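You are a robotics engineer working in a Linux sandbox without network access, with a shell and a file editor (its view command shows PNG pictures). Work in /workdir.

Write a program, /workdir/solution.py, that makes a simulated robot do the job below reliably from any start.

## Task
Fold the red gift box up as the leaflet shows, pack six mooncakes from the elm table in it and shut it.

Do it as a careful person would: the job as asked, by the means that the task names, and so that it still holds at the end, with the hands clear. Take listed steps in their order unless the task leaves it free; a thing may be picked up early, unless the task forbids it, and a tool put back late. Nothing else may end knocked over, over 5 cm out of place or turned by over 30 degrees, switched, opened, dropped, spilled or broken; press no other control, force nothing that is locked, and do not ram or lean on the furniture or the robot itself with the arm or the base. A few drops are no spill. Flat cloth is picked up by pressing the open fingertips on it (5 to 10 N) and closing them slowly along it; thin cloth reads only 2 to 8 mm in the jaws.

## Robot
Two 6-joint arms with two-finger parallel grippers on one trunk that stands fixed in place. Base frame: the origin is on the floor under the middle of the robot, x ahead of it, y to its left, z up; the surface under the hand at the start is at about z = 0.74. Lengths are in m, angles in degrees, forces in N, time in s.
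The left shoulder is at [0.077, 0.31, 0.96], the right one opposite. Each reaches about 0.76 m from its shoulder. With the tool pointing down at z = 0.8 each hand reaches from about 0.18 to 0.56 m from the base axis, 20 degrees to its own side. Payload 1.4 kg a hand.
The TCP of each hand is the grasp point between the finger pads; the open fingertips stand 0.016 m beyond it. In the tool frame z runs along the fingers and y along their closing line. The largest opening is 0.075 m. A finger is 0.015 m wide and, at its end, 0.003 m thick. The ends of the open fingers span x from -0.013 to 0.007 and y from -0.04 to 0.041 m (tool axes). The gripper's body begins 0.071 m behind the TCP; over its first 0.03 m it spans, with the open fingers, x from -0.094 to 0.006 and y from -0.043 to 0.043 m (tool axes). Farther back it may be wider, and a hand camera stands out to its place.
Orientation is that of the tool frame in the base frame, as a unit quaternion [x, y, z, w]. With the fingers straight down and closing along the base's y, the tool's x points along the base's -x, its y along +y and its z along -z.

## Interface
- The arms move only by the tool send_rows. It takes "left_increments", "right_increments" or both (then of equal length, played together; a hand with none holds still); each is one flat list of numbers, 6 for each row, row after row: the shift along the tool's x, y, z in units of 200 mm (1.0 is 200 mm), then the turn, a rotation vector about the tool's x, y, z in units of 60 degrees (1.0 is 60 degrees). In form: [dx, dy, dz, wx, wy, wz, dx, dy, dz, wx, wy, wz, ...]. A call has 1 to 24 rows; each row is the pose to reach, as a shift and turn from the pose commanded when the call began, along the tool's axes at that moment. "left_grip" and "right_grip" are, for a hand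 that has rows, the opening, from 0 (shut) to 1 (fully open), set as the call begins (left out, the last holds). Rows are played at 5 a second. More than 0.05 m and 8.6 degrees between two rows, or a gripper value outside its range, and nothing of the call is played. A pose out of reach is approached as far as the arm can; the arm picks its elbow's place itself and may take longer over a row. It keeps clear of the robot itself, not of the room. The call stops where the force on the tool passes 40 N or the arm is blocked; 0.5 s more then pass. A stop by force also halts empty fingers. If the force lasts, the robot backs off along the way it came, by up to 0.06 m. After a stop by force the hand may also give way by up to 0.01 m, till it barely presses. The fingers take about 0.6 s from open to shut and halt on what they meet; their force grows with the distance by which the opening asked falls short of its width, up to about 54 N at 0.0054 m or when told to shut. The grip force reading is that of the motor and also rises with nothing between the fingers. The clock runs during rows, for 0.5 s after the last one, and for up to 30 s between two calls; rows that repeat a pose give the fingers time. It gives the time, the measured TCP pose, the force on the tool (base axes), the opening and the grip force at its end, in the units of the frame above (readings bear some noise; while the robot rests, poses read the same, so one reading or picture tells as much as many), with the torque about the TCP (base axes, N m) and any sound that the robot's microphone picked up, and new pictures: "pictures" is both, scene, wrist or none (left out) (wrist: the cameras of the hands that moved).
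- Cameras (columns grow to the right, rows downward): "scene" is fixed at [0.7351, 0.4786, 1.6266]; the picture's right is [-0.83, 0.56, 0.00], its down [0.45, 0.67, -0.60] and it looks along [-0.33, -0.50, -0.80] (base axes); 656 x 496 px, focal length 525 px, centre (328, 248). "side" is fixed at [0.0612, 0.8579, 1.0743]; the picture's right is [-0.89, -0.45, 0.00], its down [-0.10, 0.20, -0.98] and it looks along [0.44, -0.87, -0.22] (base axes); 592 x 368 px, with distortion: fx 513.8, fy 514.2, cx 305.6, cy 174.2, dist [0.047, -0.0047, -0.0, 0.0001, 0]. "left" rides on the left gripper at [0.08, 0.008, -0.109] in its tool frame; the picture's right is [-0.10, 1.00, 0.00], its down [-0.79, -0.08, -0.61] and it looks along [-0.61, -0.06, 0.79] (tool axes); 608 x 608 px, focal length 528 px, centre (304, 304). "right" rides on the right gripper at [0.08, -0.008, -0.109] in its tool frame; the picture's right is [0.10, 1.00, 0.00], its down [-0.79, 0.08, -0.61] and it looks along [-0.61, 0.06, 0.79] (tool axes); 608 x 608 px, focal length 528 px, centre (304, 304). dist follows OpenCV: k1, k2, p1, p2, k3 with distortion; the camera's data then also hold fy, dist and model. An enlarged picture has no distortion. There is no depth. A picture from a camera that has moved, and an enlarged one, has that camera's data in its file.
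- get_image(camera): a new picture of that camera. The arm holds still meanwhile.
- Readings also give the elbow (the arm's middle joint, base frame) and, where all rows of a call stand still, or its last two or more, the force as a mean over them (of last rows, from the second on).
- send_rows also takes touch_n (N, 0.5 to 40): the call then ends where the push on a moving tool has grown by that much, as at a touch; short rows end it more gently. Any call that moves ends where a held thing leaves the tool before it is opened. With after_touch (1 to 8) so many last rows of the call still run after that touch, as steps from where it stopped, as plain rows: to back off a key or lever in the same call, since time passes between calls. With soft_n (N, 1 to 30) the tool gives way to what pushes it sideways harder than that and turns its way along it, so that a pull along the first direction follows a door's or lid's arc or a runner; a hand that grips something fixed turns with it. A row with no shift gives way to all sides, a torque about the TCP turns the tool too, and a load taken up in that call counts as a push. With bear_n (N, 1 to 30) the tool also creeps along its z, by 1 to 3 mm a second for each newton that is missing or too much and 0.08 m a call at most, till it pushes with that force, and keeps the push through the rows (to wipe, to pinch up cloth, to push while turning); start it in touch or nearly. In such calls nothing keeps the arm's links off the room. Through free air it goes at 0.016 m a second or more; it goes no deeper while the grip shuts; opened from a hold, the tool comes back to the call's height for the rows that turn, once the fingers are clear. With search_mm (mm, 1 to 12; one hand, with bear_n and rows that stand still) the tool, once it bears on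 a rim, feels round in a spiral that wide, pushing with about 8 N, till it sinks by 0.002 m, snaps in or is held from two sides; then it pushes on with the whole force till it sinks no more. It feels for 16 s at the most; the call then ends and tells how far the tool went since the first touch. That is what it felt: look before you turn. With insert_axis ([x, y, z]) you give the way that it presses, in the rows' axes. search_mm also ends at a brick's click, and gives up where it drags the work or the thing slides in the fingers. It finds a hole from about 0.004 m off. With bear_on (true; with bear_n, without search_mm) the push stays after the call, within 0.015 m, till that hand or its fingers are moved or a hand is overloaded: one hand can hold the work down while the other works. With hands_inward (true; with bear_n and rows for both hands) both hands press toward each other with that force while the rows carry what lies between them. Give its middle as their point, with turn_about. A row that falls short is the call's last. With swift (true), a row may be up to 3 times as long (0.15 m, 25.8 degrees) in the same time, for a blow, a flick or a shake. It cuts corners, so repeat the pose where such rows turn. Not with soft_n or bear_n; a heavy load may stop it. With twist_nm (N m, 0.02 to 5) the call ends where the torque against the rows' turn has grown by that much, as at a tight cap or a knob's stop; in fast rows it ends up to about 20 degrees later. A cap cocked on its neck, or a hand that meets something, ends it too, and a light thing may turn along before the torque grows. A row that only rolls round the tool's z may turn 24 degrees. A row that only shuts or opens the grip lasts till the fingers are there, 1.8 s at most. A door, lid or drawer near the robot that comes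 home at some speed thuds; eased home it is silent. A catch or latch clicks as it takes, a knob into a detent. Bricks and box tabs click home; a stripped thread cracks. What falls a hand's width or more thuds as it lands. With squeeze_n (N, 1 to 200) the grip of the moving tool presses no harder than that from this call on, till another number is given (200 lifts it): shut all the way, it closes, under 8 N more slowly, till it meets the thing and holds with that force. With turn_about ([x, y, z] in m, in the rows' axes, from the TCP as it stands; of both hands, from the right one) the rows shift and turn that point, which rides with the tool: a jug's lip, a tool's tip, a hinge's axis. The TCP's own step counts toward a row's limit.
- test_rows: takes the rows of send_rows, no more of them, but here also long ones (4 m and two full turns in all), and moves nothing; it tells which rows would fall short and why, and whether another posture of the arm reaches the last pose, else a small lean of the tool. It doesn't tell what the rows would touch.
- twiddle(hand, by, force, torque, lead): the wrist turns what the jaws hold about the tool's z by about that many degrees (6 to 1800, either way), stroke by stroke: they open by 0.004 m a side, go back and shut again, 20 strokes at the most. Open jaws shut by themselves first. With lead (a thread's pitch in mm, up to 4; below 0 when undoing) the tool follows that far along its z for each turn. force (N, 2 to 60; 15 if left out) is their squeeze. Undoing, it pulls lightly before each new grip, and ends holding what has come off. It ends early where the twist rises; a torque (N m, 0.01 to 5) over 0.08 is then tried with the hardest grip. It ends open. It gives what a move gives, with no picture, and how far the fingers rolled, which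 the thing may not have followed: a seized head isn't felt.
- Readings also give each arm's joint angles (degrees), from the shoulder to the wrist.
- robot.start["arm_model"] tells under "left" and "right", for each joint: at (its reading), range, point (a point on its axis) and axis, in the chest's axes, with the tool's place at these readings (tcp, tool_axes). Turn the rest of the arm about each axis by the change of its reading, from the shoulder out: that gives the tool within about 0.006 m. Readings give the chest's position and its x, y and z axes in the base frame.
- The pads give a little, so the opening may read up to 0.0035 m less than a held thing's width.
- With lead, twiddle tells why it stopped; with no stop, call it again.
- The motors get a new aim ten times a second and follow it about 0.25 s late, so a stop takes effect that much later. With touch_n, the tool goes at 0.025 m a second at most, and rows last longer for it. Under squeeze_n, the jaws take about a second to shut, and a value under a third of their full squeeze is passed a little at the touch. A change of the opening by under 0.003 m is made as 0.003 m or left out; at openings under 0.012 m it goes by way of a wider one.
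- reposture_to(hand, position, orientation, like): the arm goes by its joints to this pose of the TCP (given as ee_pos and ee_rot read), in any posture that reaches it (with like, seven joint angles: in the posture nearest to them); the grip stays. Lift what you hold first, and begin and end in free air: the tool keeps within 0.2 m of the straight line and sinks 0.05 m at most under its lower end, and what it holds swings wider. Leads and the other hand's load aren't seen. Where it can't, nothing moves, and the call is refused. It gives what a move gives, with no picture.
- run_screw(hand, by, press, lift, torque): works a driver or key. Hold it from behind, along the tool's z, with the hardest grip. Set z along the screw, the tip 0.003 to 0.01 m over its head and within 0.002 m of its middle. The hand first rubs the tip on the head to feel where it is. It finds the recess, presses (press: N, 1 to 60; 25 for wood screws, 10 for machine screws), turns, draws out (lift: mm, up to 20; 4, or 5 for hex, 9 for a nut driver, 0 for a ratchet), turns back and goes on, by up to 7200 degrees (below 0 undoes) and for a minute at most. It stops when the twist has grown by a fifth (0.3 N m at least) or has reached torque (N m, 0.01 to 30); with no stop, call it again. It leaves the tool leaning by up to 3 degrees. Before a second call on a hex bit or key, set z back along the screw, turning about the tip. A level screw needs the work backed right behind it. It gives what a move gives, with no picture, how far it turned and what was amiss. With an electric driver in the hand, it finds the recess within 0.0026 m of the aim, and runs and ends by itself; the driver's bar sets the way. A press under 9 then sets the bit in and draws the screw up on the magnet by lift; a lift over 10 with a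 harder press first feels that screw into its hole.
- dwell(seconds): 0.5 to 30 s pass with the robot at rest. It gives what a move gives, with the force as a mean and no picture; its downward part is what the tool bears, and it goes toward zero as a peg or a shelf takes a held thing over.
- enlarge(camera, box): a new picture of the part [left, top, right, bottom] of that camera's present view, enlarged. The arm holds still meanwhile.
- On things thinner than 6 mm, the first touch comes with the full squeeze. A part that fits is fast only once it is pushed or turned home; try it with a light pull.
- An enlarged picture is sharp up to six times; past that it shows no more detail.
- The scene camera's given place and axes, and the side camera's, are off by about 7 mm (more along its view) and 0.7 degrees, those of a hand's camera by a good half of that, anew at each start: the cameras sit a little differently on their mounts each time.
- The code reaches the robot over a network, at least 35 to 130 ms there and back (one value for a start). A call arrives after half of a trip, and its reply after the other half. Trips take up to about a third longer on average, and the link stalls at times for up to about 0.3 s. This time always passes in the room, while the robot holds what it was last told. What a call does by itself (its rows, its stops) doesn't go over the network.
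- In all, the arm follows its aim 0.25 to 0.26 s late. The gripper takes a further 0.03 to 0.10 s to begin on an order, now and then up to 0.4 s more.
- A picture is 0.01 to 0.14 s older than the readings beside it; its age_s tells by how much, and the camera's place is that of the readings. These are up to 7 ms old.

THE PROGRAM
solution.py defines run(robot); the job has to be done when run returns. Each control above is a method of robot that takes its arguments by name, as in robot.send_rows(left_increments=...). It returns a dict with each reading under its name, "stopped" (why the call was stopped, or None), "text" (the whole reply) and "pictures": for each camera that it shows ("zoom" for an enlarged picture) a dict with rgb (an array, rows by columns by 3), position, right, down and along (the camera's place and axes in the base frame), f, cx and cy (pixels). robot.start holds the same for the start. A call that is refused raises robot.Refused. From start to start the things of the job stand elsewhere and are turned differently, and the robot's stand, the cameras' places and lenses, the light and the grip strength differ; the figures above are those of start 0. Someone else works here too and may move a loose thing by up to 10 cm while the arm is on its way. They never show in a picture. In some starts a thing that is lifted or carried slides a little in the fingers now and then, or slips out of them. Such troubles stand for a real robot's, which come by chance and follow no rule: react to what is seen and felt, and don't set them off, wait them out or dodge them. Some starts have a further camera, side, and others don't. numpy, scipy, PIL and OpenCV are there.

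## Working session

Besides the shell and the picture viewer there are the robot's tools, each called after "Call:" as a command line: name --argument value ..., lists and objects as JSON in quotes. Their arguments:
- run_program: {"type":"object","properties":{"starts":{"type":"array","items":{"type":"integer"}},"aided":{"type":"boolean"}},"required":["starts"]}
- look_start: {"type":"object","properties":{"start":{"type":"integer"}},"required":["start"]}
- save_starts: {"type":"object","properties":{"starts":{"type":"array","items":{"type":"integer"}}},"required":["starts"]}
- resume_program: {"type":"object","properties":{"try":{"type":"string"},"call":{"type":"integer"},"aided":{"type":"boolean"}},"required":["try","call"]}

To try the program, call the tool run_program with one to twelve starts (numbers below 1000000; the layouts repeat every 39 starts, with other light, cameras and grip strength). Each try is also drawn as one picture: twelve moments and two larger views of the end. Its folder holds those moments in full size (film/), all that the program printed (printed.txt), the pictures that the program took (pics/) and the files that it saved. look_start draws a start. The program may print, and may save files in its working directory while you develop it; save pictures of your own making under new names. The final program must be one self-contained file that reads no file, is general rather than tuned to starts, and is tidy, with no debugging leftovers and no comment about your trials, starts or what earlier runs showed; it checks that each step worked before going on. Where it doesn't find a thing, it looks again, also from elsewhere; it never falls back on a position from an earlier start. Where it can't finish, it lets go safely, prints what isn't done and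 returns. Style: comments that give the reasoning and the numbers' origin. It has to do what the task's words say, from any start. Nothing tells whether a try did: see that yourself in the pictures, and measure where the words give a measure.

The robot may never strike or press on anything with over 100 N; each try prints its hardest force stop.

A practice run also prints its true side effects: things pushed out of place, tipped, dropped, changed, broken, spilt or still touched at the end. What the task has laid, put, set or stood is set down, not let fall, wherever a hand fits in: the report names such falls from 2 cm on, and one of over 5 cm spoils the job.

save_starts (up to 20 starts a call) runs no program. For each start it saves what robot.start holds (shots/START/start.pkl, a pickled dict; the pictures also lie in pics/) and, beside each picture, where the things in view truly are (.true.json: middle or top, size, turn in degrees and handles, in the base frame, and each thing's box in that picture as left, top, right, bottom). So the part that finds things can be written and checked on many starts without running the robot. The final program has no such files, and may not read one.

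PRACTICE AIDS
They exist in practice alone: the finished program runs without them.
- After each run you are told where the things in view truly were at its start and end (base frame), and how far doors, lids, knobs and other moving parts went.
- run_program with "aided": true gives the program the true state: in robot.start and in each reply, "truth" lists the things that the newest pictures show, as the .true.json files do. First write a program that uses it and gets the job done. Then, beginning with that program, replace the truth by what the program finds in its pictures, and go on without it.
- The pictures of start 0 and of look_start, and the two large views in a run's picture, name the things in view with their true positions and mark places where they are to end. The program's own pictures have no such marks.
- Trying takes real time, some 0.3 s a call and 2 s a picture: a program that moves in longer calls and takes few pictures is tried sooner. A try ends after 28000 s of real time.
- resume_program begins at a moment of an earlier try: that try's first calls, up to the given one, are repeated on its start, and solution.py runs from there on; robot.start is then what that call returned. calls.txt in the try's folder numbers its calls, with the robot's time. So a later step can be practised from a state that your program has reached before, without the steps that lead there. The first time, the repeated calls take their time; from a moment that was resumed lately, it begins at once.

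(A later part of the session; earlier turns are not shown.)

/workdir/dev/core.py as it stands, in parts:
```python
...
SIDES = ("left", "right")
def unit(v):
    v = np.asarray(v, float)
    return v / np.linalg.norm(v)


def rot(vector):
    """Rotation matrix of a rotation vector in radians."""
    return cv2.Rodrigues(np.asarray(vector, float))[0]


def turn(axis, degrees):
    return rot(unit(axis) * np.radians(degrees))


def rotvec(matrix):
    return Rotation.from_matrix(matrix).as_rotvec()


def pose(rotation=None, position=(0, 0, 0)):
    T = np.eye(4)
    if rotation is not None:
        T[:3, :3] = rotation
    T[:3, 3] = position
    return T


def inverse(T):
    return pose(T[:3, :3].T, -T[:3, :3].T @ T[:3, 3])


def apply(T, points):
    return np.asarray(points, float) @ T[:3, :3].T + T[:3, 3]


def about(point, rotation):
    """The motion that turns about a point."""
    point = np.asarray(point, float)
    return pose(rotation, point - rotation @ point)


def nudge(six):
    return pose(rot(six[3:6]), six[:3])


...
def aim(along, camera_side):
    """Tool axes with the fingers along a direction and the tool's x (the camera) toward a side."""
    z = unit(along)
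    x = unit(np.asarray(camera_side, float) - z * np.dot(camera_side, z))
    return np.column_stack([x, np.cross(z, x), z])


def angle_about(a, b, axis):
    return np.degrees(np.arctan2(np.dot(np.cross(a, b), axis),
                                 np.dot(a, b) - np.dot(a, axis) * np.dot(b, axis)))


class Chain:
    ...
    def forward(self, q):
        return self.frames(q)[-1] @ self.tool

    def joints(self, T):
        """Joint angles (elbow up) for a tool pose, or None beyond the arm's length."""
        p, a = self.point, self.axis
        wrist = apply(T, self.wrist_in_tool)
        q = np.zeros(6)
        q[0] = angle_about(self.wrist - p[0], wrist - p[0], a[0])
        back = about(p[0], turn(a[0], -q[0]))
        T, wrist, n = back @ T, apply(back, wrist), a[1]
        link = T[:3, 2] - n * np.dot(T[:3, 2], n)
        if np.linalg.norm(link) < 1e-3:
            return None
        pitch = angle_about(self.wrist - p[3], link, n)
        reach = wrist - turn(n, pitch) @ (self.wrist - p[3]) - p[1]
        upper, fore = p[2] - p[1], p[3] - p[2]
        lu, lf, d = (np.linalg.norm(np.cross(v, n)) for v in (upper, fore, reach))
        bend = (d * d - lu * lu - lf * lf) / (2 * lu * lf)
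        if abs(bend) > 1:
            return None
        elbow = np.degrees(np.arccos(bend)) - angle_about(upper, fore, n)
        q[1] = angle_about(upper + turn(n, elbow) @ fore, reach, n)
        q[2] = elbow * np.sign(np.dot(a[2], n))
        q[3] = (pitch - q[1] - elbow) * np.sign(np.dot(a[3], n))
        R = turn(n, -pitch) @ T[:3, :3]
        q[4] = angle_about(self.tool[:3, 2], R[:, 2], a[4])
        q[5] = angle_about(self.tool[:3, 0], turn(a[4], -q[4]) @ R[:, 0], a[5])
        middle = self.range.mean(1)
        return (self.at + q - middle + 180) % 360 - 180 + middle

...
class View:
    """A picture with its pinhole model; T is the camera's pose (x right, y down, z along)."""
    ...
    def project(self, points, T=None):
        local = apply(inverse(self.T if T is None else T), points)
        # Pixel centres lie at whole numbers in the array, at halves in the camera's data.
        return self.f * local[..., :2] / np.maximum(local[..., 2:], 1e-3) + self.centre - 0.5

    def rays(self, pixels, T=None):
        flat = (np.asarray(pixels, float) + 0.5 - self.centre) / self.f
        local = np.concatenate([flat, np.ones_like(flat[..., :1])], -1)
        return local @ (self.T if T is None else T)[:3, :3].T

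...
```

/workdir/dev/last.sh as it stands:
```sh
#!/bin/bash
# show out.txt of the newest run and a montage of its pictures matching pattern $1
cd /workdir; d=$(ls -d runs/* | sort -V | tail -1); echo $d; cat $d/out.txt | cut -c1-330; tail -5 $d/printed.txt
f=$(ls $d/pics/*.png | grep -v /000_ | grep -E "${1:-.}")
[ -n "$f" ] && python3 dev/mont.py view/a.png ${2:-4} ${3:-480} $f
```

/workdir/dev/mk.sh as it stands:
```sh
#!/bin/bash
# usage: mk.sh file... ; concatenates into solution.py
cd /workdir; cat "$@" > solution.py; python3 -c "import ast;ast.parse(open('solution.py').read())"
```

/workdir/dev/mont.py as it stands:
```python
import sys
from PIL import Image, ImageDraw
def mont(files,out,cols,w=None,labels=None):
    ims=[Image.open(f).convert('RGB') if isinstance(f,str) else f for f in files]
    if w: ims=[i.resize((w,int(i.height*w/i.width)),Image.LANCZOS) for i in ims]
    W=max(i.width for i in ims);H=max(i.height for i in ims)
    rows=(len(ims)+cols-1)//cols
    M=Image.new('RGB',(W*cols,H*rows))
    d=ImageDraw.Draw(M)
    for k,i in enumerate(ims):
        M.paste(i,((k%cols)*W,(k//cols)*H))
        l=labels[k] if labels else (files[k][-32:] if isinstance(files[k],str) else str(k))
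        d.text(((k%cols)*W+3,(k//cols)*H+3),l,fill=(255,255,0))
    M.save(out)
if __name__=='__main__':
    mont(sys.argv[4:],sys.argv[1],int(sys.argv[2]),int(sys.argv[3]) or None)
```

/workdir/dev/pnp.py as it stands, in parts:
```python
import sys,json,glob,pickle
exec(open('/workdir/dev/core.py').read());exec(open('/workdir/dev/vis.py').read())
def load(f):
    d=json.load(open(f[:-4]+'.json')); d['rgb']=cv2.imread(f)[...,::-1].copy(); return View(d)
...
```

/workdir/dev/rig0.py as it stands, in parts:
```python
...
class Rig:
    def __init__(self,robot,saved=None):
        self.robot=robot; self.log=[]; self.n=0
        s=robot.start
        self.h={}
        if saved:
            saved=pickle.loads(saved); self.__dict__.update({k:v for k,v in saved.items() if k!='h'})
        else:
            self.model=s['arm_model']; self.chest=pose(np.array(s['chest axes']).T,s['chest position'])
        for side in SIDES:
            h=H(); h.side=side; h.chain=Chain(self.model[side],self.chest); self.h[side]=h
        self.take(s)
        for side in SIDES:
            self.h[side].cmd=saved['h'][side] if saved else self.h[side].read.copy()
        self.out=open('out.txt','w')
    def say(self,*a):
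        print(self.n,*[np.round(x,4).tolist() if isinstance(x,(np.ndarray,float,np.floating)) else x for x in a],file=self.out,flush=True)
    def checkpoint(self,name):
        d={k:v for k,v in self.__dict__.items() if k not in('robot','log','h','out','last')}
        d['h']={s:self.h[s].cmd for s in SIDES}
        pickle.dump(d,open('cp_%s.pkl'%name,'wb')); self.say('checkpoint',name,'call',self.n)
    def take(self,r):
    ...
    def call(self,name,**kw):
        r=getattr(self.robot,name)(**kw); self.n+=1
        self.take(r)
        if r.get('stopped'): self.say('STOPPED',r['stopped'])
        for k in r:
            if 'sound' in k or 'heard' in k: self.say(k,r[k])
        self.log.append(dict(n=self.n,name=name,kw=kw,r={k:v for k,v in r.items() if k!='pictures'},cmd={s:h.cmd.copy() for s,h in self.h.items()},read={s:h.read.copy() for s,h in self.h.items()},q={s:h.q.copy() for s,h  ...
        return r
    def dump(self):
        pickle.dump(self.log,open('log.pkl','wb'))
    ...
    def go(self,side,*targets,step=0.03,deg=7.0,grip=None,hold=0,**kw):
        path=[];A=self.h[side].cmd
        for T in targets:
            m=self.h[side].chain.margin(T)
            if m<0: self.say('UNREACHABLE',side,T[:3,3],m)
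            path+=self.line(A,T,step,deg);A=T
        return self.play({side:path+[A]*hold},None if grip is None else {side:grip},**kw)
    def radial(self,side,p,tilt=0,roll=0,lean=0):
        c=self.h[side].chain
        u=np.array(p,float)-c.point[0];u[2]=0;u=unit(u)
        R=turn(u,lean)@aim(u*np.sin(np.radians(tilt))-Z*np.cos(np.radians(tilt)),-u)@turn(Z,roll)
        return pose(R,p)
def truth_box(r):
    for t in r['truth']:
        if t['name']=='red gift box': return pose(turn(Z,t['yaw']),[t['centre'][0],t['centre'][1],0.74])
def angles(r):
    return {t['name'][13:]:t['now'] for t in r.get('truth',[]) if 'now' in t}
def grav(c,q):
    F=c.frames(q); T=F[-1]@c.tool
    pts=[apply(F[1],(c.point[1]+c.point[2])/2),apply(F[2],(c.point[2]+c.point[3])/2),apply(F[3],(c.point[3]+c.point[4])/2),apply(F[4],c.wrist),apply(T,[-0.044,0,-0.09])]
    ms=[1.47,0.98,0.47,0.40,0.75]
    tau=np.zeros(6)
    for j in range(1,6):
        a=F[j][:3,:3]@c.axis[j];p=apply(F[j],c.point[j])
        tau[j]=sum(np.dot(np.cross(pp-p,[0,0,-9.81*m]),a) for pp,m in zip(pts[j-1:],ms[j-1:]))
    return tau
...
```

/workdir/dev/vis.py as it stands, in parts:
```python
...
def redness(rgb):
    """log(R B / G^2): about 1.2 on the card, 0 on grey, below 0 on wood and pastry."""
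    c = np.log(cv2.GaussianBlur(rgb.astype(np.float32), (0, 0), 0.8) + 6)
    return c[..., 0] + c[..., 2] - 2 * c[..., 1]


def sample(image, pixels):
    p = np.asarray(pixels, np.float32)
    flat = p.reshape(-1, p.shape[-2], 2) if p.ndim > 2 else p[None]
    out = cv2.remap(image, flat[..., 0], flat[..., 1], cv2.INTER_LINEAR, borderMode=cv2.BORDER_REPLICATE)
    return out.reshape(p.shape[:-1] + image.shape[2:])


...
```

View /workdir/view/a.png

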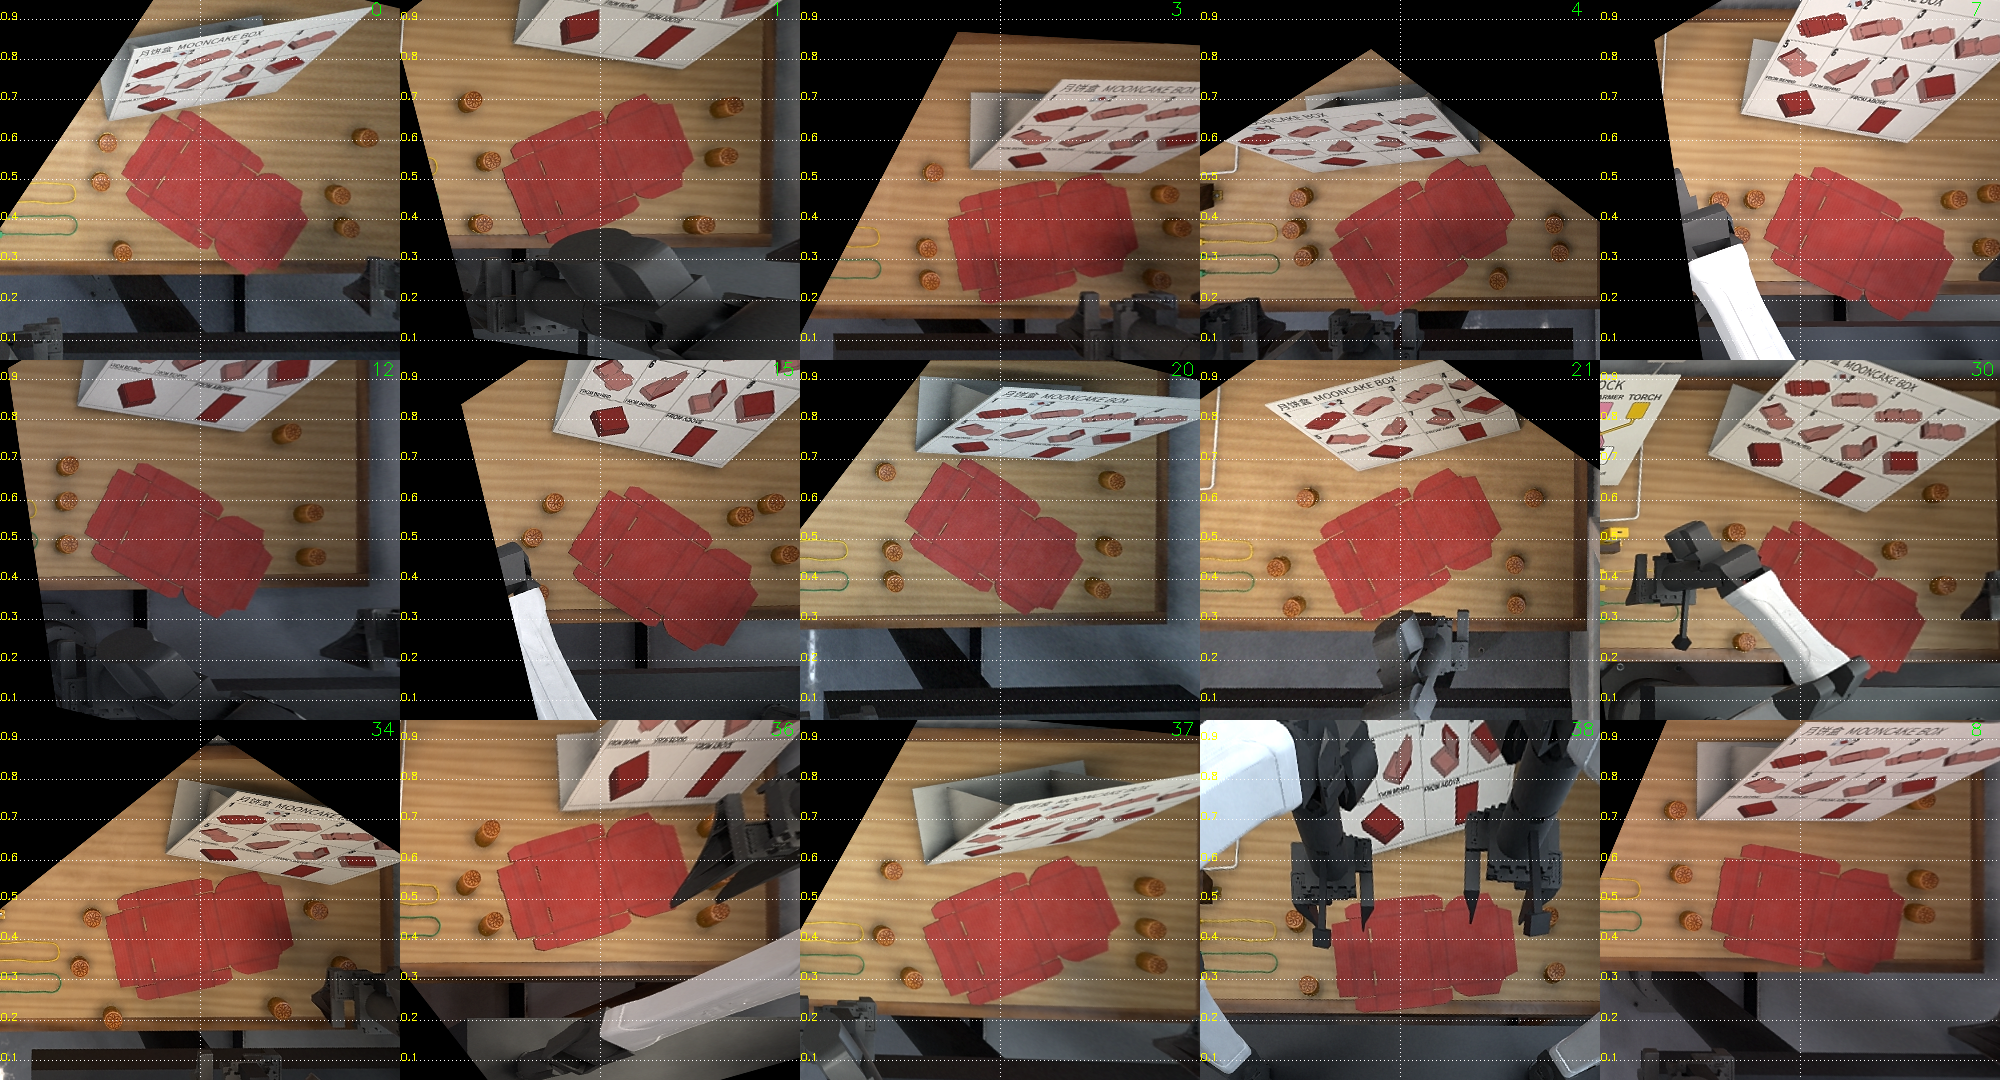

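```bash
cd /workdir && cat >> dev/vis.py <<'E'


def finger_apex(view, guess):
    """The pixel of a fingertip's top in a hand picture, near a guess; None where it isn't clear."""
    red = cv2.GaussianBlur(view.rgb[..., 0].astype(np.float32), (0, 0), 0.7)
    u, v = np.round(guess).astype(int)
    left, top = u - 55, v - 45
    patch = cv2.resize(red[top:v + 60, left:u + 55], None, fx=4, fy=4, interpolation=cv2.INTER_LINEAR)
    dark, bright = np.percentile(patch[-80:], 8), np.percentile(patch[:160], 10)
    if bright < 1.5 * dark + 15:
        return None
    _, labels, stats, _ = cv2.connectedComponentsWithStats((patch < (dark + bright) / 2).astype(np.uint8))
    rows, columns = np.nonzero(labels == 1 + stats[1:, cv2.CC_STAT_AREA].argmax())
    first = rows.min()
    cap = (rows >= first + 16) & (rows < first + 32)
    if first == 0 or not cap.any() or not 24 < cap.sum() / 16 < 80:
        return None
    # The cap's area gives its top more finely than its first row does.
    height = np.count_nonzero(rows < first + 24) / (cap.sum() / 16)
    return np.array([left + (columns[cap].mean() + 0.5) / 4 - 0.5, top + (first + 24 - height) / 4 - 0.5])
E
cat > dev/apex.py <<'E'
exec(open('/workdir/dev/pnp.py').read().split("if __name__")[0])
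res={'left':[], 'right':[]}
for s in range(40):
    st=pickle.load(open(f'shots/{s}/start.pkl','rb'))
    for side in SIDES:
        v=View(st['pictures'][side]); T=pose(Rotation.from_quat(st[side+'_ee_rot']).as_matrix(),st[side+'_ee_pos']); M=inverse(T)@v.T
        px=[finger_apex(v,v.project([0.007,y,0.016],M)) for y in (-0.039,0.039)]
        if px[0] is None or px[1] is None: continue
        r=[v.rays(p,M) for p in px]
        A=np.c_[-r[0],r[1]]; t=np.linalg.lstsq(A,[0,0.079,0],rcond=None)[0]
        mid=M[:3,3]+(r[0]*t[0]+r[1]*t[1])/2
        res[side].append(np.r_[mid*1000,(A@t-[0,0.079,0])*1000,M[:3,3]*1000,np.degrees(rotvec(M[:3,:3]))])
np.set_printoptions(suppress=True,linewidth=200)
for side in SIDES:
    a=np.array(res[side]);print(side,len(a),a.mean(0).round(1),a.std(0).round(1)); print(a[:6,:6].round(1))
E
python3 dev/apex.py
```

```text
left 28 [   4.6    0.1   15.3   -0.4   -0.1   -0.2   80.1    7.9 -109.5  -28.5  -31.4   91.8] [3.5 2.6 4.2 2.  0.4 1.1 0.3 0.3 0.2 0.1 0.1 0.1]
[[ 5.  -2.7 15.9  0.4 -0.   0.3]
 [ 3.   2.9 15.7 -0.1 -0.  -0.1]
 [-2.3  0.3 22.  -0.2 -0.  -0.1]
 [11.1  2.9  6.4  0.1 -0.   0. ]
 [ 5.5  1.7 14.9  0.2 -0.   0.1]
 [ 0.5 -1.6 13.1  0.5 -0.   0.3]]
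right 38 [   4.9    0.2   17.    -0.    -0.    -0.    80.1   -7.9 -108.4  -30.6  -27.7   81.1] [3.5 2.6 3.7 0.3 0.  0.2 0.3 0.3 0.3 0.1 0.1 0.1]
[[ 5.1  3.9 20.3  0.5 -0.   0.3]
 [-0.7  0.4 20.3  0.1 -0.   0.1]
 [ 7.1  1.8 18.3  0.3 -0.   0.1]
 [ 5.1 -3.2 12.  -0.2 -0.  -0.1]
 [ 4.4 -2.5 21.6 -0.1 -0.  -0. ]
 [ 4.4 -1.3 15.7 -0.3 -0.  -0.2]]
```

```bash
cd /workdir && python3 - <<'E'
s=open('dev/core.py').read()
s=s.replace('''    def joints(self, T):''','''    def lines(self, q):
        """Points on the joints' axes and their directions at these angles."""
        frames = self.frames(q)
        return (np.array([apply(F, p) for F, p in zip(frames, self.point)]),
                np.array([F[:3, :3] @ a for F, a in zip(frames, self.axis)]))

    def weight_torques(self, q):
        """What each joint carries (N m), for the link masses of a light arm of this size."""
        p, a = self.lines(q)
        T = self.forward(q)
        centres = np.array([(p[1] + p[2]) / 2, (p[2] + p[3]) / 2, (p[3] + p[4]) / 2,
                            apply(T, self.wrist_in_tool), apply(T, [-0.044, 0, -0.09])])
        weights = -9.81 * np.outer([1.5, 1.0, 0.5, 0.4, 0.75], Z)
        return np.array([0.0] + [np.cross(centres[j - 1:] - p[j], weights[j - 1:]).sum(0) @ a[j]
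                                 for j in range(1, 6)])

    def joints(self, T):''')
open('dev/core.py','w').write(s)
E
cat > dev/model.py <<'E'


# ---------------------------------------------------------------------------------------------
# The carton. Box frame: origin on the table under the middle of the floor panel, y toward the
# lid, z up. Outlines are the die line of the flat blank in mm; creases lie in the card's
# middle plane.

MM = 0.001
CARD = 2.7 * MM


def mirrored(half):
    return list(half) + [(-x, y) for x, y in half[::-1]]


def die_line():
    """name: (parent, point on the crease, crease axis that folds the panel up, outline)."""
    panels = {
        "floor": (None, (0, 0), X, mirrored([(96.4, -74.1), (96.4, 74.2)])),
        "front": ("floor", (0, -74.1), -X, mirrored([(97.9, -115.2), (97.9, -74.1)])),
        "rim": ("front", (0, -115.2), -X, mirrored([(94.1, -121.9), (94.1, -115.2)])),
        "inner": ("rim", (0, -121.9), -X, mirrored([(90.9, -162), (94.1, -121.9)])),
        "back": ("floor", (0, 74.2), X, mirrored([(96.4, 74.2), (96.4, 115.2)])),
        "lid": ("back", (0, 115.2), X, mirrored([(92.5, 115.2), (92.5, 253.1)])),
        "flap": ("lid", (0, 253.1), X, mirrored([(87, 253.1), (75.5, 285.6)])),
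    }
    halves = {
        "side": ("floor", (96.4, 0), -Y, [(96.4, -70.7), (137.5, -70.7), (137.5, 70.7), (96.4, 70.7)]),
        "front ear": ("side", (118, -70.7), -X,
                      [(100, -70.7), (100, -124.8), (125.7, -124.8), (135.6, -104.8), (135.6, -70.7)]),
        "back ear": ("side", (118, 70.7), X,
                     [(100, 70.7), (135.6, 70.7), (135.6, 98.9), (125.6, 118.8), (100, 118.8)]),
        "wing": ("lid", (92.2, 184), -Y, [(92.2, 121.1), (96.9, 122.1), (101.9, 124.4), (110.7, 132.9),
                                          (117.9, 143.5), (125, 157.4), (125, 233.5), (92.2, 245.9)]),
    }
    for name, (parent, (x, y), axis, outline) in halves.items():
        for s in (1, -1):
            panels[name, s] = ((parent, s) if parent in halves else parent, (s * x, y), axis * [1, s, 1],
                               [(s * a, b) for a, b in outline[::s]])
    return {name: (parent, np.array([*point, 1.35]) * MM, axis, np.array(outline) * MM)
            for name, (parent, point, axis, outline) in panels.items()}


PANELS = die_line()
NAMES = list(PANELS)
CREASES = NAMES[1:]


def lineage(name):
    """The creases between a panel and the floor."""
    return [] if name == "floor" else [name] + lineage(PANELS[name][0])


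def fold(angles):
    """Each panel's motion from its place in the flat blank, for crease angles in degrees."""
    out = {"floor": np.eye(4)}
    for name in CREASES:
        parent, point, axis, _ = PANELS[name]
        out[name] = out[parent] @ about(point, turn(axis, angles.get(name, 0.0)))
    return out


def cut_edges(spacing=3 * MM):
    """Points along the cut edges of the flat blank: place, outward normal, panel number."""
    def covered(p):
        return any(cv2.pointPolygonTest((o / MM).astype(np.float32), tuple(p / MM), False) >= 0
                   for *_, o in PANELS.values())

    def tab(name, p):
        return name == "inner" and p[1] < -161 * MM and 34 * MM < abs(p[0]) < 72 * MM

    lines = [(name, a, b) for name, (*_, o) in PANELS.items() for a, b in zip(o, np.roll(o, -1, 0))]
    rows = []
    for name, a, b in lines:
        count = int(np.linalg.norm(b - a) / spacing)
        normal = unit([b[1] - a[1], a[0] - b[0]])
        for share in (np.arange(count) + 0.5) / max(count, 1):
            p = a + share * (b - a)
            if not covered(p + 2 * MM * normal) and not tab(name, p):
                rows.append([*p, *normal, NAMES.index(name)])
    for s in (1, -1):
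        for x in s * np.arange(39, 69, 3) * MM:
            rows += [[x, -164.9 * MM, 0, -1, NAMES.index("inner")],
                     [x, -65.9 * MM, 0, -1, 0], [x, -70.7 * MM, 0, 1, 0]]
    rows = np.array(rows)
    flat = np.zeros((len(rows), 1))
    return np.hstack([rows[:, :2], flat]), np.hstack([rows[:, 2:4], flat]), rows[:, 4].astype(int)


EDGE_AT, EDGE_OUT, EDGE_PANEL = cut_edges()
E
cat > dev/est.py <<'E'


# ---------------------------------------------------------------------------------------------
# What the robot knows: one Gaussian over the arms' errors, the cameras' mounts and the box.

APEX = np.array([4.8, 2.0, 16.0]) * MM   # a shut finger's top as its camera sees it, tool axes


class Belief:
    def __init__(self):
        spreads = {"scene": [0.008, 0.008, 0.015, 0.012, 0.012, 0.012],
                   "box": [0.1, 0.1, 0.0005, 0.001, 0.001, 0.5],
                   "folds": [0.002] * len(CREASES)}
        for side in SIDES:
            spreads[side, "zero"] = np.radians([0.7] * 6)
            spreads[side, "sag"] = np.radians([0, 0.04, 0.05, 0.15, 0.15, 0])
            spreads[side, "play"] = np.radians([0.15, 0.2, 0.15, 0.2, 0.25, 0.25])
            spreads[side, "mount"] = [0.004, 0.004, 0.008, 0.007, 0.007, 0.007]
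        ends = np.cumsum([len(v) for v in spreads.values()])
        self.part = {k: np.arange(e - len(v), e) for (k, v), e in zip(spreads.items(), ends)}
        self.spread = np.concatenate(list(spreads.values())) + 1e-7
        self.x = np.zeros(ends[-1])
        self.P = np.diag(self.spread ** 2)
        for side in SIDES:
            self[side, "sag"] = np.radians([0, 0.04, 0.05, 0.12, 0.1, 0])

    def __getitem__(self, key):
        return self.x[self.part[key]]

    def __setitem__(self, key, value):
        self.x[self.part[key]] = value

    def forget(self, index, spread):
        self.P[index, :] = self.P[:, index] = 0
        self.P[index, index] = np.square(spread)

    def loosen(self, index, spread):
        self.P[index, index] += np.square(spread)

    def box(self):
        b = self["box"]
        return pose(rot([b[3], b[4], 0]) @ rot(b[5] * Z), b[:3])

    def folds(self):
        return dict(zip(CREASES, np.degrees(self["folds"])))

    def crease(self, name):
        return self.part["folds"][CREASES.index(name)]

    def joint_errors(self, hand, q):
        side = hand.side
        return np.degrees(self[side, "zero"] + self[side, "play"]
                          + self[side, "sag"] * hand.chain.weight_torques(q))

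    def camera(self, view):
        """A picture's true camera pose, and each unknown's effect on it as (index, v, w) twists."""
        if view.hand is None:
            key, T, twists = "scene", view.T @ nudge(self["scene"]), []
        else:
            side, chain = view.hand.side, view.hand.chain
            key, q = (side, "mount"), view.q + self.joint_errors(view.hand, view.q)
            T = chain.forward(q) @ view.mount @ nudge(self[key])
            load = chain.weight_torques(view.q)
            twists = [(self.part[side, name][j], gain * np.cross(p, a), gain * a)
                      for j, (p, a) in enumerate(zip(*chain.lines(q)))
                      for name, gain in (("zero", 1), ("play", 1), ("sag", load[j]))]
        for k, a in enumerate(T[:3, :3].T):
            twists += [(self.part[key][k], a, 0 * a), (self.part[key][k + 3], np.cross(T[:3, 3], a), a)]
        return T, twists

    def solve(self, measure, prior, rounds=3):
        """Gauss-Newton from the present mean; measure() gives weighted residuals and slopes."""
        information = np.linalg.inv(self.P / np.outer(self.spread, self.spread))
        for _ in range(rounds):
            r, J = measure()
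            J = J * self.spread
            H = information + J.T @ J
            self.x = self.x - self.spread * np.linalg.solve(H, J.T @ r + information @ ((self.x - prior) / self.spread))
        return np.linalg.inv(H) * np.outer(self.spread, self.spread)

    def see_fingertips(self, view):
        """Tie the hand's camera to the fingers by the pixels of their open tips."""
        key = (view.hand.side, "mount")
        tips = np.array([APEX * [1, s, 1] + s * view.width / 2 * Y for s in (1, -1)])
        found = [finger_apex(view, p) for p in view.project(tips, view.mount @ nudge(self[key]))]
        if found[0] is None or found[1] is None:
            return False

        def residuals(six):
            return (view.project(tips, view.mount @ nudge(six)) - found).ravel() / 0.6

        def measure():
            J = np.zeros((4, len(self.x)))
            r = residuals(self[key])
            J[:, self.part[key]] = np.array([residuals(self[key] + 1e-6 * e) - r for e in np.eye(6)]).T / 1e-6
            return r, J

        prior = self.x.copy()
        P = self.solve(measure, prior)
        if np.abs(residuals(self[key])).max() > 2.5:
            self.x = prior
            return False
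        self.P = P
        return True

    def slopes(self, view, points, panels, normals):
        """Pixels of points of the blank, and how each unknown moves them along image normals."""
        T, twists = self.camera(view)
        B, placed = self.box(), fold(self.folds())
        motions = np.array([B @ placed[name] for name in NAMES])
        world = np.einsum("nij,nj->ni", motions[panels, :3, :3], points) + motions[panels, :3, 3]
        local = apply(inverse(T), world)
        depth = np.maximum(local[:, 2:], 1e-3)
        g = np.hstack([normals, -(normals * local[:, :2]).sum(1, keepdims=True) / depth]) * view.f / depth
        g = g @ T[:3, :3].T
        moment = np.cross(world, g)
        J = np.zeros((len(points), len(self.x)))
        for index, v, w in twists:
            J[:, index] = -(g @ v + moment @ w)
        J[:, self.part["box"]] = np.hstack([g, np.cross(world - B[:3, 3], g)])
        for name in CREASES:
            _, point, axis, _ = PANELS[name]
            M = motions[NAMES.index(name)]
            carried = np.array([name in lineage(other) for other in NAMES])[panels]
            J[:, self.crease(name)] = carried * (np.cross(world - apply(M, point), g) @ (M[:3, :3] @ axis))
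        return view.project(world, T), J
E
cat > dev/flat.py <<'E'


def finger_mask(belief, view):
    m = np.zeros(view.rgb.shape[:2], np.uint8)
    if view.hand is not None:
        C = view.mount @ nudge(belief[view.hand.side, "mount"])
        for s in (1, -1):
            pts = np.array([(7, -1, 18), (7, 6, 18), (-10, -1, 18), (-10, 6, 18), (8, -1, -60), (8, 28, -60), (-94, -1, -55), (-94, 28, -55)]) * MM
            pts = (pts + Y * view.width / 2) * [1, s, 1]
            cv2.fillConvexPoly(m, cv2.convexHull(view.project(pts, C).astype(np.int32)), 1)
        m[int(view.project([0.012, 0, -0.05], C)[1]):] = 1
    return m


def see_flat(belief, view, ranges=(24, 12, 8, 5, 3, 2)):
    red, mask = redness(view.rgb), finger_mask(belief, view)
    prior = belief.x.copy()
    size = np.array(view.rgb.shape[1::-1])
    pts = EDGE_AT + CARD * Z
    for reach in ranges:
        T, _ = belief.camera(view)
        placed = fold(belief.folds()); B = belief.box()
        M = np.array([B @ placed[n] for n in NAMES])[EDGE_PANEL]
        at = lambda q: view.project(np.einsum("nij,nj->ni", M[:, :3, :3], q) + M[:, :3, 3], T)
        p = at(pts); t = at(pts + np.cross(EDGE_OUT, Z) * MM) - p
        n = np.stack([-t[:, 1], t[:, 0]], 1) / np.linalg.norm(t, axis=1)[:, None]
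        n *= np.sign(((at(pts + EDGE_OUT * MM) - p) * n).sum(1))[:, None]
        s = np.arange(-reach - 2, reach + 2.01, 0.5)
        px = np.clip(p[:, None] + n[:, None] * s[None, :, None], -10, 1000)
        pr, mk = sample(red, px), sample(mask, px)
        g = (pr[:, :-8] - pr[:, 8:]) * (mk[:, :-8] == 0) * (mk[:, 8:] == 0) * (pr[:, :-8] > 0.6)
        k, val = g.argmax(1), g.max(1)
        ok = (p > 5).all(1) & (p < size - 5).all(1) & (val > 0.45) & (sample(mask, np.clip(p, -10, 1000)) == 0)
        w = np.clip(g - val[:, None] * 0.6, 0, None) * (abs(np.arange(g.shape[1])[None] - k[:, None]) < 6)
        e = (p + n * ((w * s[4:-4]).sum(1) / (w.sum(1) + 1e-9))[:, None])[ok]
        if ok.sum() < 10:
            belief.x = prior
            return 0, 9
        def measure():
            q, J = belief.slopes(view, pts[ok], EDGE_PANEL[ok], n[ok])
            r = ((q - e) * n[ok]).sum(1)
            w = 1 / (max(1.5, reach / 3) * np.sqrt(1 + (r / max(0.7, reach / 3)) ** 2))
            measure.r = r
            return r * w, J * w[:, None]
        P = belief.solve(measure, prior)
    belief.P = P
    return int(ok.sum()), float(np.median(abs(measure.r)))
E
cat > dev/rig1.py <<'E'

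KJ=np.array([80,80,80,18,18,18.])
TIP=pose(None,[0,0,0.016])
def P(R,x,y,z): return pose(R,np.array([x,y,z])/1000)
def dirn(az,tilt):
    a,t=np.radians([az,tilt]); return np.array([np.cos(a)*np.sin(t),np.sin(a)*np.sin(t),-np.cos(t)])
def hor(az): return dirn(az,90)
class Short(Exception): pass
class Rig2(Rig):
    def view(self,cam,r=None):
        r=r or self.last; v=View(r['pictures'][cam]); v.hand=None
        if cam in SIDES:
            h=self.h[cam]; v.hand=h; v.q=h.chain.joints(h.read); v.mount=inverse(h.read)@v.T; v.width=h.width
        return v
    def fresh(self,side):
        i=self.b.part[side,'play']; self.b.x[i]=0; self.b.forget(i,self.b.spread[i])
    def calibrate(self):
        b=self.b=Belief(); B=truth_box(self.robot.start)
        b['box']=[*B[:3,3],0,0,np.arctan2(B[1,0],B[0,0])]; b.forget(b.part['box'],[.001,.001,.0005,.001,.001,.005])
        self.B=B
        for side,sg in (('left',1),('right',-1)):
            self.go(side,self.radial(side,[0.25,0.4*sg,0.95]))
        for side,sg in (('left',1),('right',-1)):
            for (y,z,tilt,roll) in ((40-sg*110,200,15,0),(40-sg*60,170,25,50*sg),(40-sg*110,130,15,-40*sg)):
                p=apply(B,[0,y/1000,z/1000]); p[0]=min(p[0],0.42)
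                self.go(side,self.radial(side,p,tilt,roll),grip=1,hold=1,pictures='wrist')
                self.fresh(side); v=self.view(side)
                self.say(side,b.see_fingertips(v),see_flat(b,v),np.degrees(b[side,'zero']).round(1),(b[side,'mount']*1000).round(1))
            self.fresh(side)
            self.go(side,self.radial(side,[0.25,0.4*sg,0.95]))
        self.B=b.box()
    def corr(self,side,T,sign):
        h=self.h[side]; q=h.chain.joints(T)
        if q is None: raise RuntimeError('unreachable %s %s'%(side,T[:3,3]))
        return h.chain.forward(q+sign*self.b.joint_errors(h,q))
    def w(self,side,T,F=(0,0,0)):
        c=self.h[side].chain; W=self.corr(side,self.B@T@inverse(TIP),-1); q=c.joints(W); p,a=c.lines(q)
        return c.forward(q+np.degrees(np.cross(a,apply(W,TIP[:3,3])-p)@(self.B[:3,:3]@np.array(F,float))/KJ))
    def at(self,side): return inverse(self.B)@self.corr(side,self.h[side].read,1)@TIP
    def check(self,r):
        bad=[v for k,v in r.items() if 'out of reach' in k]
        if bad: self.say('SHORT',bad); self.call('get_image',camera='scene'); raise Short()
    def mv(self,side,*Ts,quiet=False,**kw):
        r=self.go(side,*[self.w(side,T) for T in Ts],**kw); self.check(r)
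        if not quiet: self.rep(side,r,Ts[-1])
        return r
    def push(self,side,T,F,step=0.008,hold=1,**kw):
        r=self.go(side,self.w(side,T,F),step=step,hold=hold,**kw); self.check(r); self.rep(side,r,T); return r
    def rep(self,side,r,T):
        a=self.at(side); tb=truth_box(r) if 'truth' in r else None
        self.say(side[0],(T[:3,3]*1000).round().astype(int),'err',((a-T)[:3,3]*1000).round(1),'F',(self.B[:3,:3].T@self.h[side].force).round(1),{k:round(v) for k,v in angles(r).items() if abs(v)>0.5} or '',*(['box',((inverse(self.B)@tb)[:2,3]*1000).round().astype(int),round(angle_about(self.B[:3,0],tb[:3,0],Z)),[t['tilt'] for t in r['truth'] if t['name']=='red gift box'][0]] if tb is not None else []))
    def zoom(self,p,half=0.12,cam='scene'):
        v=View(self.robot.start['pictures'][cam]) if cam in self.robot.start.get('pictures',{}) and not hasattr(self,'cams') else self.cams[cam]
        w=apply(self.B,np.array(p)/1000); c=v.project(w); s=half*v.f/np.linalg.norm(w-v.T[:3,3])
        return self.call('enlarge',camera=cam,box=[float(x) for x in (c[0]-s*1.3,c[1]-s,c[0]+s*1.3,c[1]+s)])
    def keepcams(self):
        self.cams={k:{a:b for a,b in v.items() if a!='rgb'} for k,v in self.robot.start['pictures'].items()}
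        self.cams={k:View(v) for k,v in self.cams.items()}
def start(robot):
    g=Rig2(robot,SAVED)
    if SAVED is None: g.keepcams(); g.calibrate(); g.checkpoint('cal')
    return g
def run(robot):
    g=start(robot)
    try: work(g)
    except Short: pass
    finally: g.dump()
E
python3 - <<'E'
s=open('/workdir/dev/rig0.py').read()
s=s[:s.index('def grav')]
s=s.replace("pickle.dump(d,open('cp_%s.pkl'%name,'wb'))","d['b']=d['b'].__dict__; d['cams']={k:v.__dict__ for k,v in d['cams'].items()}; pickle.dump(d,open('cp_%s.pkl'%name,'wb'))")
s=s.replace("if k!='h'})\n","if k!='h'})\n            b=Belief(); b.__dict__=self.b; self.b=b\n            for k,d in list(self.cams.items()): v=View.__new__(View); v.__dict__=d; self.cams[k]=v\n")
open('/workdir/dev/rig0.py','w').write(s)
E
cat > dev/x.sh <<'E'
#!/bin/bash
# x.sh experiment.py [checkpoint.pkl] -> solution.py
cd /workdir
if [ -n "$2" ]; then python3 -c "print('SAVED=',open('$2','rb').read())" > /tmp/saved.py; else echo "SAVED=None" > /tmp/saved.py; fi
dev/mk.sh dev/core.py dev/model.py dev/vis.py dev/est.py dev/flat.py /tmp/saved.py dev/rig0.py dev/rig1.py $1
E
chmod +x dev/x.sh
cat > dev/e4.py <<'E'
def work(g):
    # gripper shape pictures
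    cam=g.cams['scene']; p=np.array([0.36,0.17,0.92]); d=unit(cam.T[:3,3]-p); z=unit(-Z+d*d[2])
    g.go('left',pose(aim(z,-d),p),grip=0.6); pb=apply(inverse(g.B),p-z*0.08)*1000
    g.zoom(pb,0.13)
    g.go('left',pose(aim(z,np.cross(z,d)),p),grip=0.6); g.zoom(pb,0.13)
    RH=aim(dirn(235,20),hor(55))
    g.mv('right',P(RH,0,200,60),grip=0.6); g.mv('right',P(RH,0,200,8)); g.push('right',P(RH,0,200,4),(0,0,-4)); g.push('right',P(RH,0,200,3),(0,0,-18))
    RR=aim(unit([-0.15,0.3,-1]),hor(270)); sgn=np.sign(RR[0,1])
    def F(x,z,R=RR): return P(R,x,0,z)@pose(None,[0,-sgn*0.0375,0])
    g.mv('left',F(150,100),F(150,60),grip=1)
    g.mv('left',F(150,6))
    g.push('left',F(147,2),(0,0,-2),pictures='both')
    g.checkpoint('a')
    for f in (2,6): g.push('left',F(137.5,2),(-f,0,-2))
    for a in (0,5,10,20,30,45,60,75,90,105,120):
        r=np.radians(a); f=6 if a<40 else 2
        g.push('left',F(96.4+41*np.cos(r),2+41*np.sin(r)-(0 if a<30 else 5)),(-f*np.cos(r)-1.5*np.sin(r),0,-f*np.sin(r)+1.5*np.cos(r)),pictures='wrist' if a in (20,60,120) else 'none')
    g.mv('left',F(100,80),hold=3,pictures='both')
E
dev/x.sh dev/e4.py
```

```text
(no output)
```

Call:
run_program --starts '[32]' --aided true

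```text
start 32: the program ran to its end; ended at 67 s after 36 calls; force stops 0; side effects: cake box lid is still touched; picture: runs/009_start32/film.png
truly, at the start (base frame, m): red gift box middle [0.422, 0.037, 0.741], turned -179.0 degrees; mooncake middle [0.487, -0.297, 0.753], turned -10.0 degrees; red gift box inside top [0.422, 0.035, 0.743], turned -179.0 degrees; mooncake middle [0.638, -0.2, 0.753], turned 44.0 degrees; mooncake middle [0.501, 0.286, 0.753], turned -73.0 degrees; mooncake middle [0.642, 0.145, 0.753], turned 20.0 degrees; mooncake middle [0.407, -0.313, 0.753], turned -39.0 degrees; mooncake middle [0.353, 0.274, 0.753], turned -104.0 degrees; red gift box right lid wing middle [0.317, -0.152, 0.741], turned to 0.0 degrees (shut 90.0, open 0.0); red gift box right back ear middle [0.306, -0.059, 0.741], turned to 0.0 degrees (shut 90.0, open 0.0); red gift box lid middle [0.425, -0.147, 0.741], turned to 0.0 degrees (shut 90.0, open 0.0); red gift box back wall middle [0.423, -0.058, 0.741], turned to -0.0 degrees (shut 90.0, open 0.0); red gift box right side middle [0.305, 0.035, 0.741], turned to 0.0 degrees (shut 90.0, open 0.0); red gift box lid flap middle [0.426, -0.233, 0.741], turned to 0.0 degrees (shut 90.0, open 0.0); green lead middle [0.393, 0.445, 0.742]; wide green plug middle [0.372, 0.559, 0.744], turned -107.0 degrees
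truly, at the end (base frame, m): red gift box middle [0.428, 0.038, 0.742], turned 180.0 degrees; mooncake middle [0.487, -0.297, 0.753], turned -10.0 degrees; red gift box inside top [0.428, 0.036, 0.743], turned 180.0 degrees; mooncake middle [0.638, -0.2, 0.753], turned 44.0 degrees; mooncake middle [0.501, 0.286, 0.753], turned -73.0 degrees; mooncake middle [0.642, 0.145, 0.753], turned 20.0 degrees; mooncake middle [0.407, -0.313, 0.753], turned -39.0 degrees; mooncake middle [0.353, 0.274, 0.753], turned -104.0 degrees; red gift box lid middle [0.427, -0.146, 0.741], turned to 0.2 degrees (shut 90.0, open 0.0); red gift box lid flap middle [0.426, -0.231, 0.741], turned to 0.1 degrees (shut 90.0, open 0.0); red gift box right lid wing middle [0.319, -0.148, 0.741], turned to 0.1 degrees (shut 90.0, open 0.0); red gift box right side middle [0.31, 0.039, 0.742], turned to 1.0 degrees (shut 90.0, open 0.0); red gift box back wall middle [0.427, -0.057, 0.742], turned to -0.3 degrees (shut 90.0, open 0.0); red gift box left lid wing middle [0.534, -0.15, 0.741], turned to 0.0 degrees (shut 90.0, open 0.0); red gift box right front ear middle [0.311, 0.135, 0.742], turned to -0.0 degrees (shut 90.0, open 0.0); red gift box right back ear middle [0.31, -0.055, 0.742], turned to 1.1 degrees (shut 90.0, open 0.0)
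truly, parts that move: red gift box right lid wing turns from 90 (shut) to 0 (open) degrees: 0 at the start, 0 to 0.1 on the way, 0.1 at the end; red gift box right back ear turns from 90 (shut) to 0 (open) degrees: 0 at the start, 0 to 2.6 on the way, 1.1 at the end; red gift box lid turns from 90 (shut) to 0 (open) degrees: 0 at the start, 0 to 7.4 on the way, 0.2 at the end; red gift box back wall turns from 90 (shut) to 0 (open) degrees: -0 at the start, -0.3 to 2.4 on the way, -0.3 at the end; red gift box right side turns from 90 (shut) to 0 (open) degrees: 0 at the start, 0 to 3.1 on the way, 1 at the end; red gift box lid flap turns from 90 (shut) to 0 (open) degrees: 0 at the start, 0 to 0.1 on the way, 0.1 at the end; red gift box right front ear turns from 90 (shut) to 0 (open) degrees: 0 at the start, 0 to 0 on the way, -0 at the end; red gift box front wall turns from 90 (shut) to 0 (open) degrees: -0 at the start, -0 to 0.2 on the way, 0.2 at the end
```

```bash
cd /workdir && dev/last.sh 'zoom|_0?[2-9][0-9]_|/0[2-9][0-9]_' 4 500
```

```text
runs/009_start32
3 left False (176, 0.16461833670779635) [-0.7, -0.1, -0.1, 0.4, 0.3, 1.2] [-2.2, 4.1, -3.3, 2.5, 5.0, -3.7]
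4 left True (253, 0.12729379326150284) [-0.7, -0.2, -0.0, 0.7, 0.1, 1.4] [-1.0, 3.0, -1.1, 2.9, 5.3, -0.2]
5 left True (154, 0.1558548368917395) [-0.6, -0.2, -0.2, 0.9, 0.2, 1.5] [-1.1, 2.5, -1.1, 1.6, 6.1, 1.4]
7 right True (203, 0.222054322416779) [0.1, -0.6, 0.1, 0.1, -0.7, -0.9] [-2.4, -0.3, 0.2, -4.1, 7.5, -6.9]
8 right False (169, 0.18706563130984774) [-0.1, -0.5, 0.1, -0.0, -0.7, -1.2] [-2.5, -0.1, 0.3, -2.9, 7.9, -7.1]
9 right True (115, 0.15302285599264176) [-0.0, -0.5, 0.1, -0.1, -0.8, -1.2] [-2.2, 0.0, 0.1, -1.1, 8.0, -7.0]
10 checkpoint cal call 10
12 UNREACHABLE left [0.36, 0.17, 0.92] -49.0646
15 r [0, 200, 60] err [0.7, 0.9, 2.1] F [2.0, 0.7, 0.9]  box [0, 1] 0 0
16 r [0, 200, 8] err [0.4, 0.5, 2.4] F [-0.3, 0.8, 1.0]  box [0, 1] 0 0
17 r [0, 200, 4] err [3.2, 1.8, 1.4] F [1.7, 0.3, 5.9]  box [0, 1] 0 0
18 r [0, 200, 3] err [4.7, 2.0, 0.5] F [3.2, 0.7, 20.3]  box [0, 1] 0 0
20 l [113, 0, 66] err [-2.8, 2.2, 3.6] F [0.0, 0.3, 1.0]  box [0, 1] 0 0
21 l [113, 0, 12] err [-1.6, 1.1, 0.7] F [-0.2, 0.3, 1.4]  box [0, 1] 0 0
22 l [110, 0, 8] err [0.9, 0.1, 3.0] F [1.3, -0.5, 5.1]  box [0, 1] 0 0
22 checkpoint a call 22
23 l [100, 0, 8] err [8.8, -0.5, 1.8] F [2.0, -0.6, 4.9]  box [0, 1] 0 0
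24 l [100, 0, 8] err [-2.5, -0.4, 3.3] F [4.0, -0.7, 2.8]  box [-1, 1] 0 0
25 l [100, 0, 8] err [-3.0, 0.0, 4.4] F [4.8, -0.7, 0.0]  box [-1, 1] 0 0
26 l [100, 0, 11] err [-3.1, -0.2, 0.9] F [3.1, -0.2, -0.4]  box [-1, 1] 0 0
27 l [100, 0, 15] err [-3.3, -0.6, 1.3] F [2.8, 0.2, -1.1] {'right side': 1, 'lid': 2} box [-2, 1] -1 2
28 l [98, 0, 22] err [-1.9, -0.8, -1.7] F [3.7, -0.1, -2.2] {'right side': 1, 'lid': 3, 'right back ear': 1} box [-2, 1] -1 4
29 l [95, 0, 23] err [1.0, -1.0, -2.3] F [4.6, -0.3, -1.5] {'right side': 2, 'lid': 4, 'right back ear': 1, 'back wall': 1} box [-2, 1] -1 5
30 l [88, 0, 32] err [7.8, -0.2, -6.1] F [2.5, 0.8, -1.3] {'right side': 2, 'lid': 6, 'right back ear': 2, 'back wall': 2} box [-2, 2] -1 7
31 l [80, 0, 38] err [15.0, -0.2, -7.4] F [4.1, 1.1, -1.7] {'right side': 3, 'lid': 7, 'right back ear': 3, 'back wall': 2} box [-3, 2] -1 10
32 l [70, 0, 42] err [-1.2, -2.2, -2.7] F [-0.4, 1.6, -0.3] {'right side': 1, 'right back ear': 1} box [-6, 0] -1 0
33 l [59, 0, 44] err [-4.5, 0.5, -0.2] F [0.4, -0.1, 0.9] {'right side': 1, 'right back ear': 1} box [-6, 0] -1 0
34 l [49, 0, 42] err [0.0, -2.1, -2.6] F [-0.2, -0.1, 0.3] {'right side': 1} box [-6, 0] -1 0
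35 l [39, 0, 38] err [3.5, -2.1, -4.6] F [0.8, -0.7, 0.1] {'right side': 1} box [-6, 0] -1 0
36 l [63, 0, 86] err [1.7, 0.6, -0.0] F [-0.4, 0.7, -0.5] {'right side': 1, 'right back ear': 1} box [-6, 0] -1 0
```

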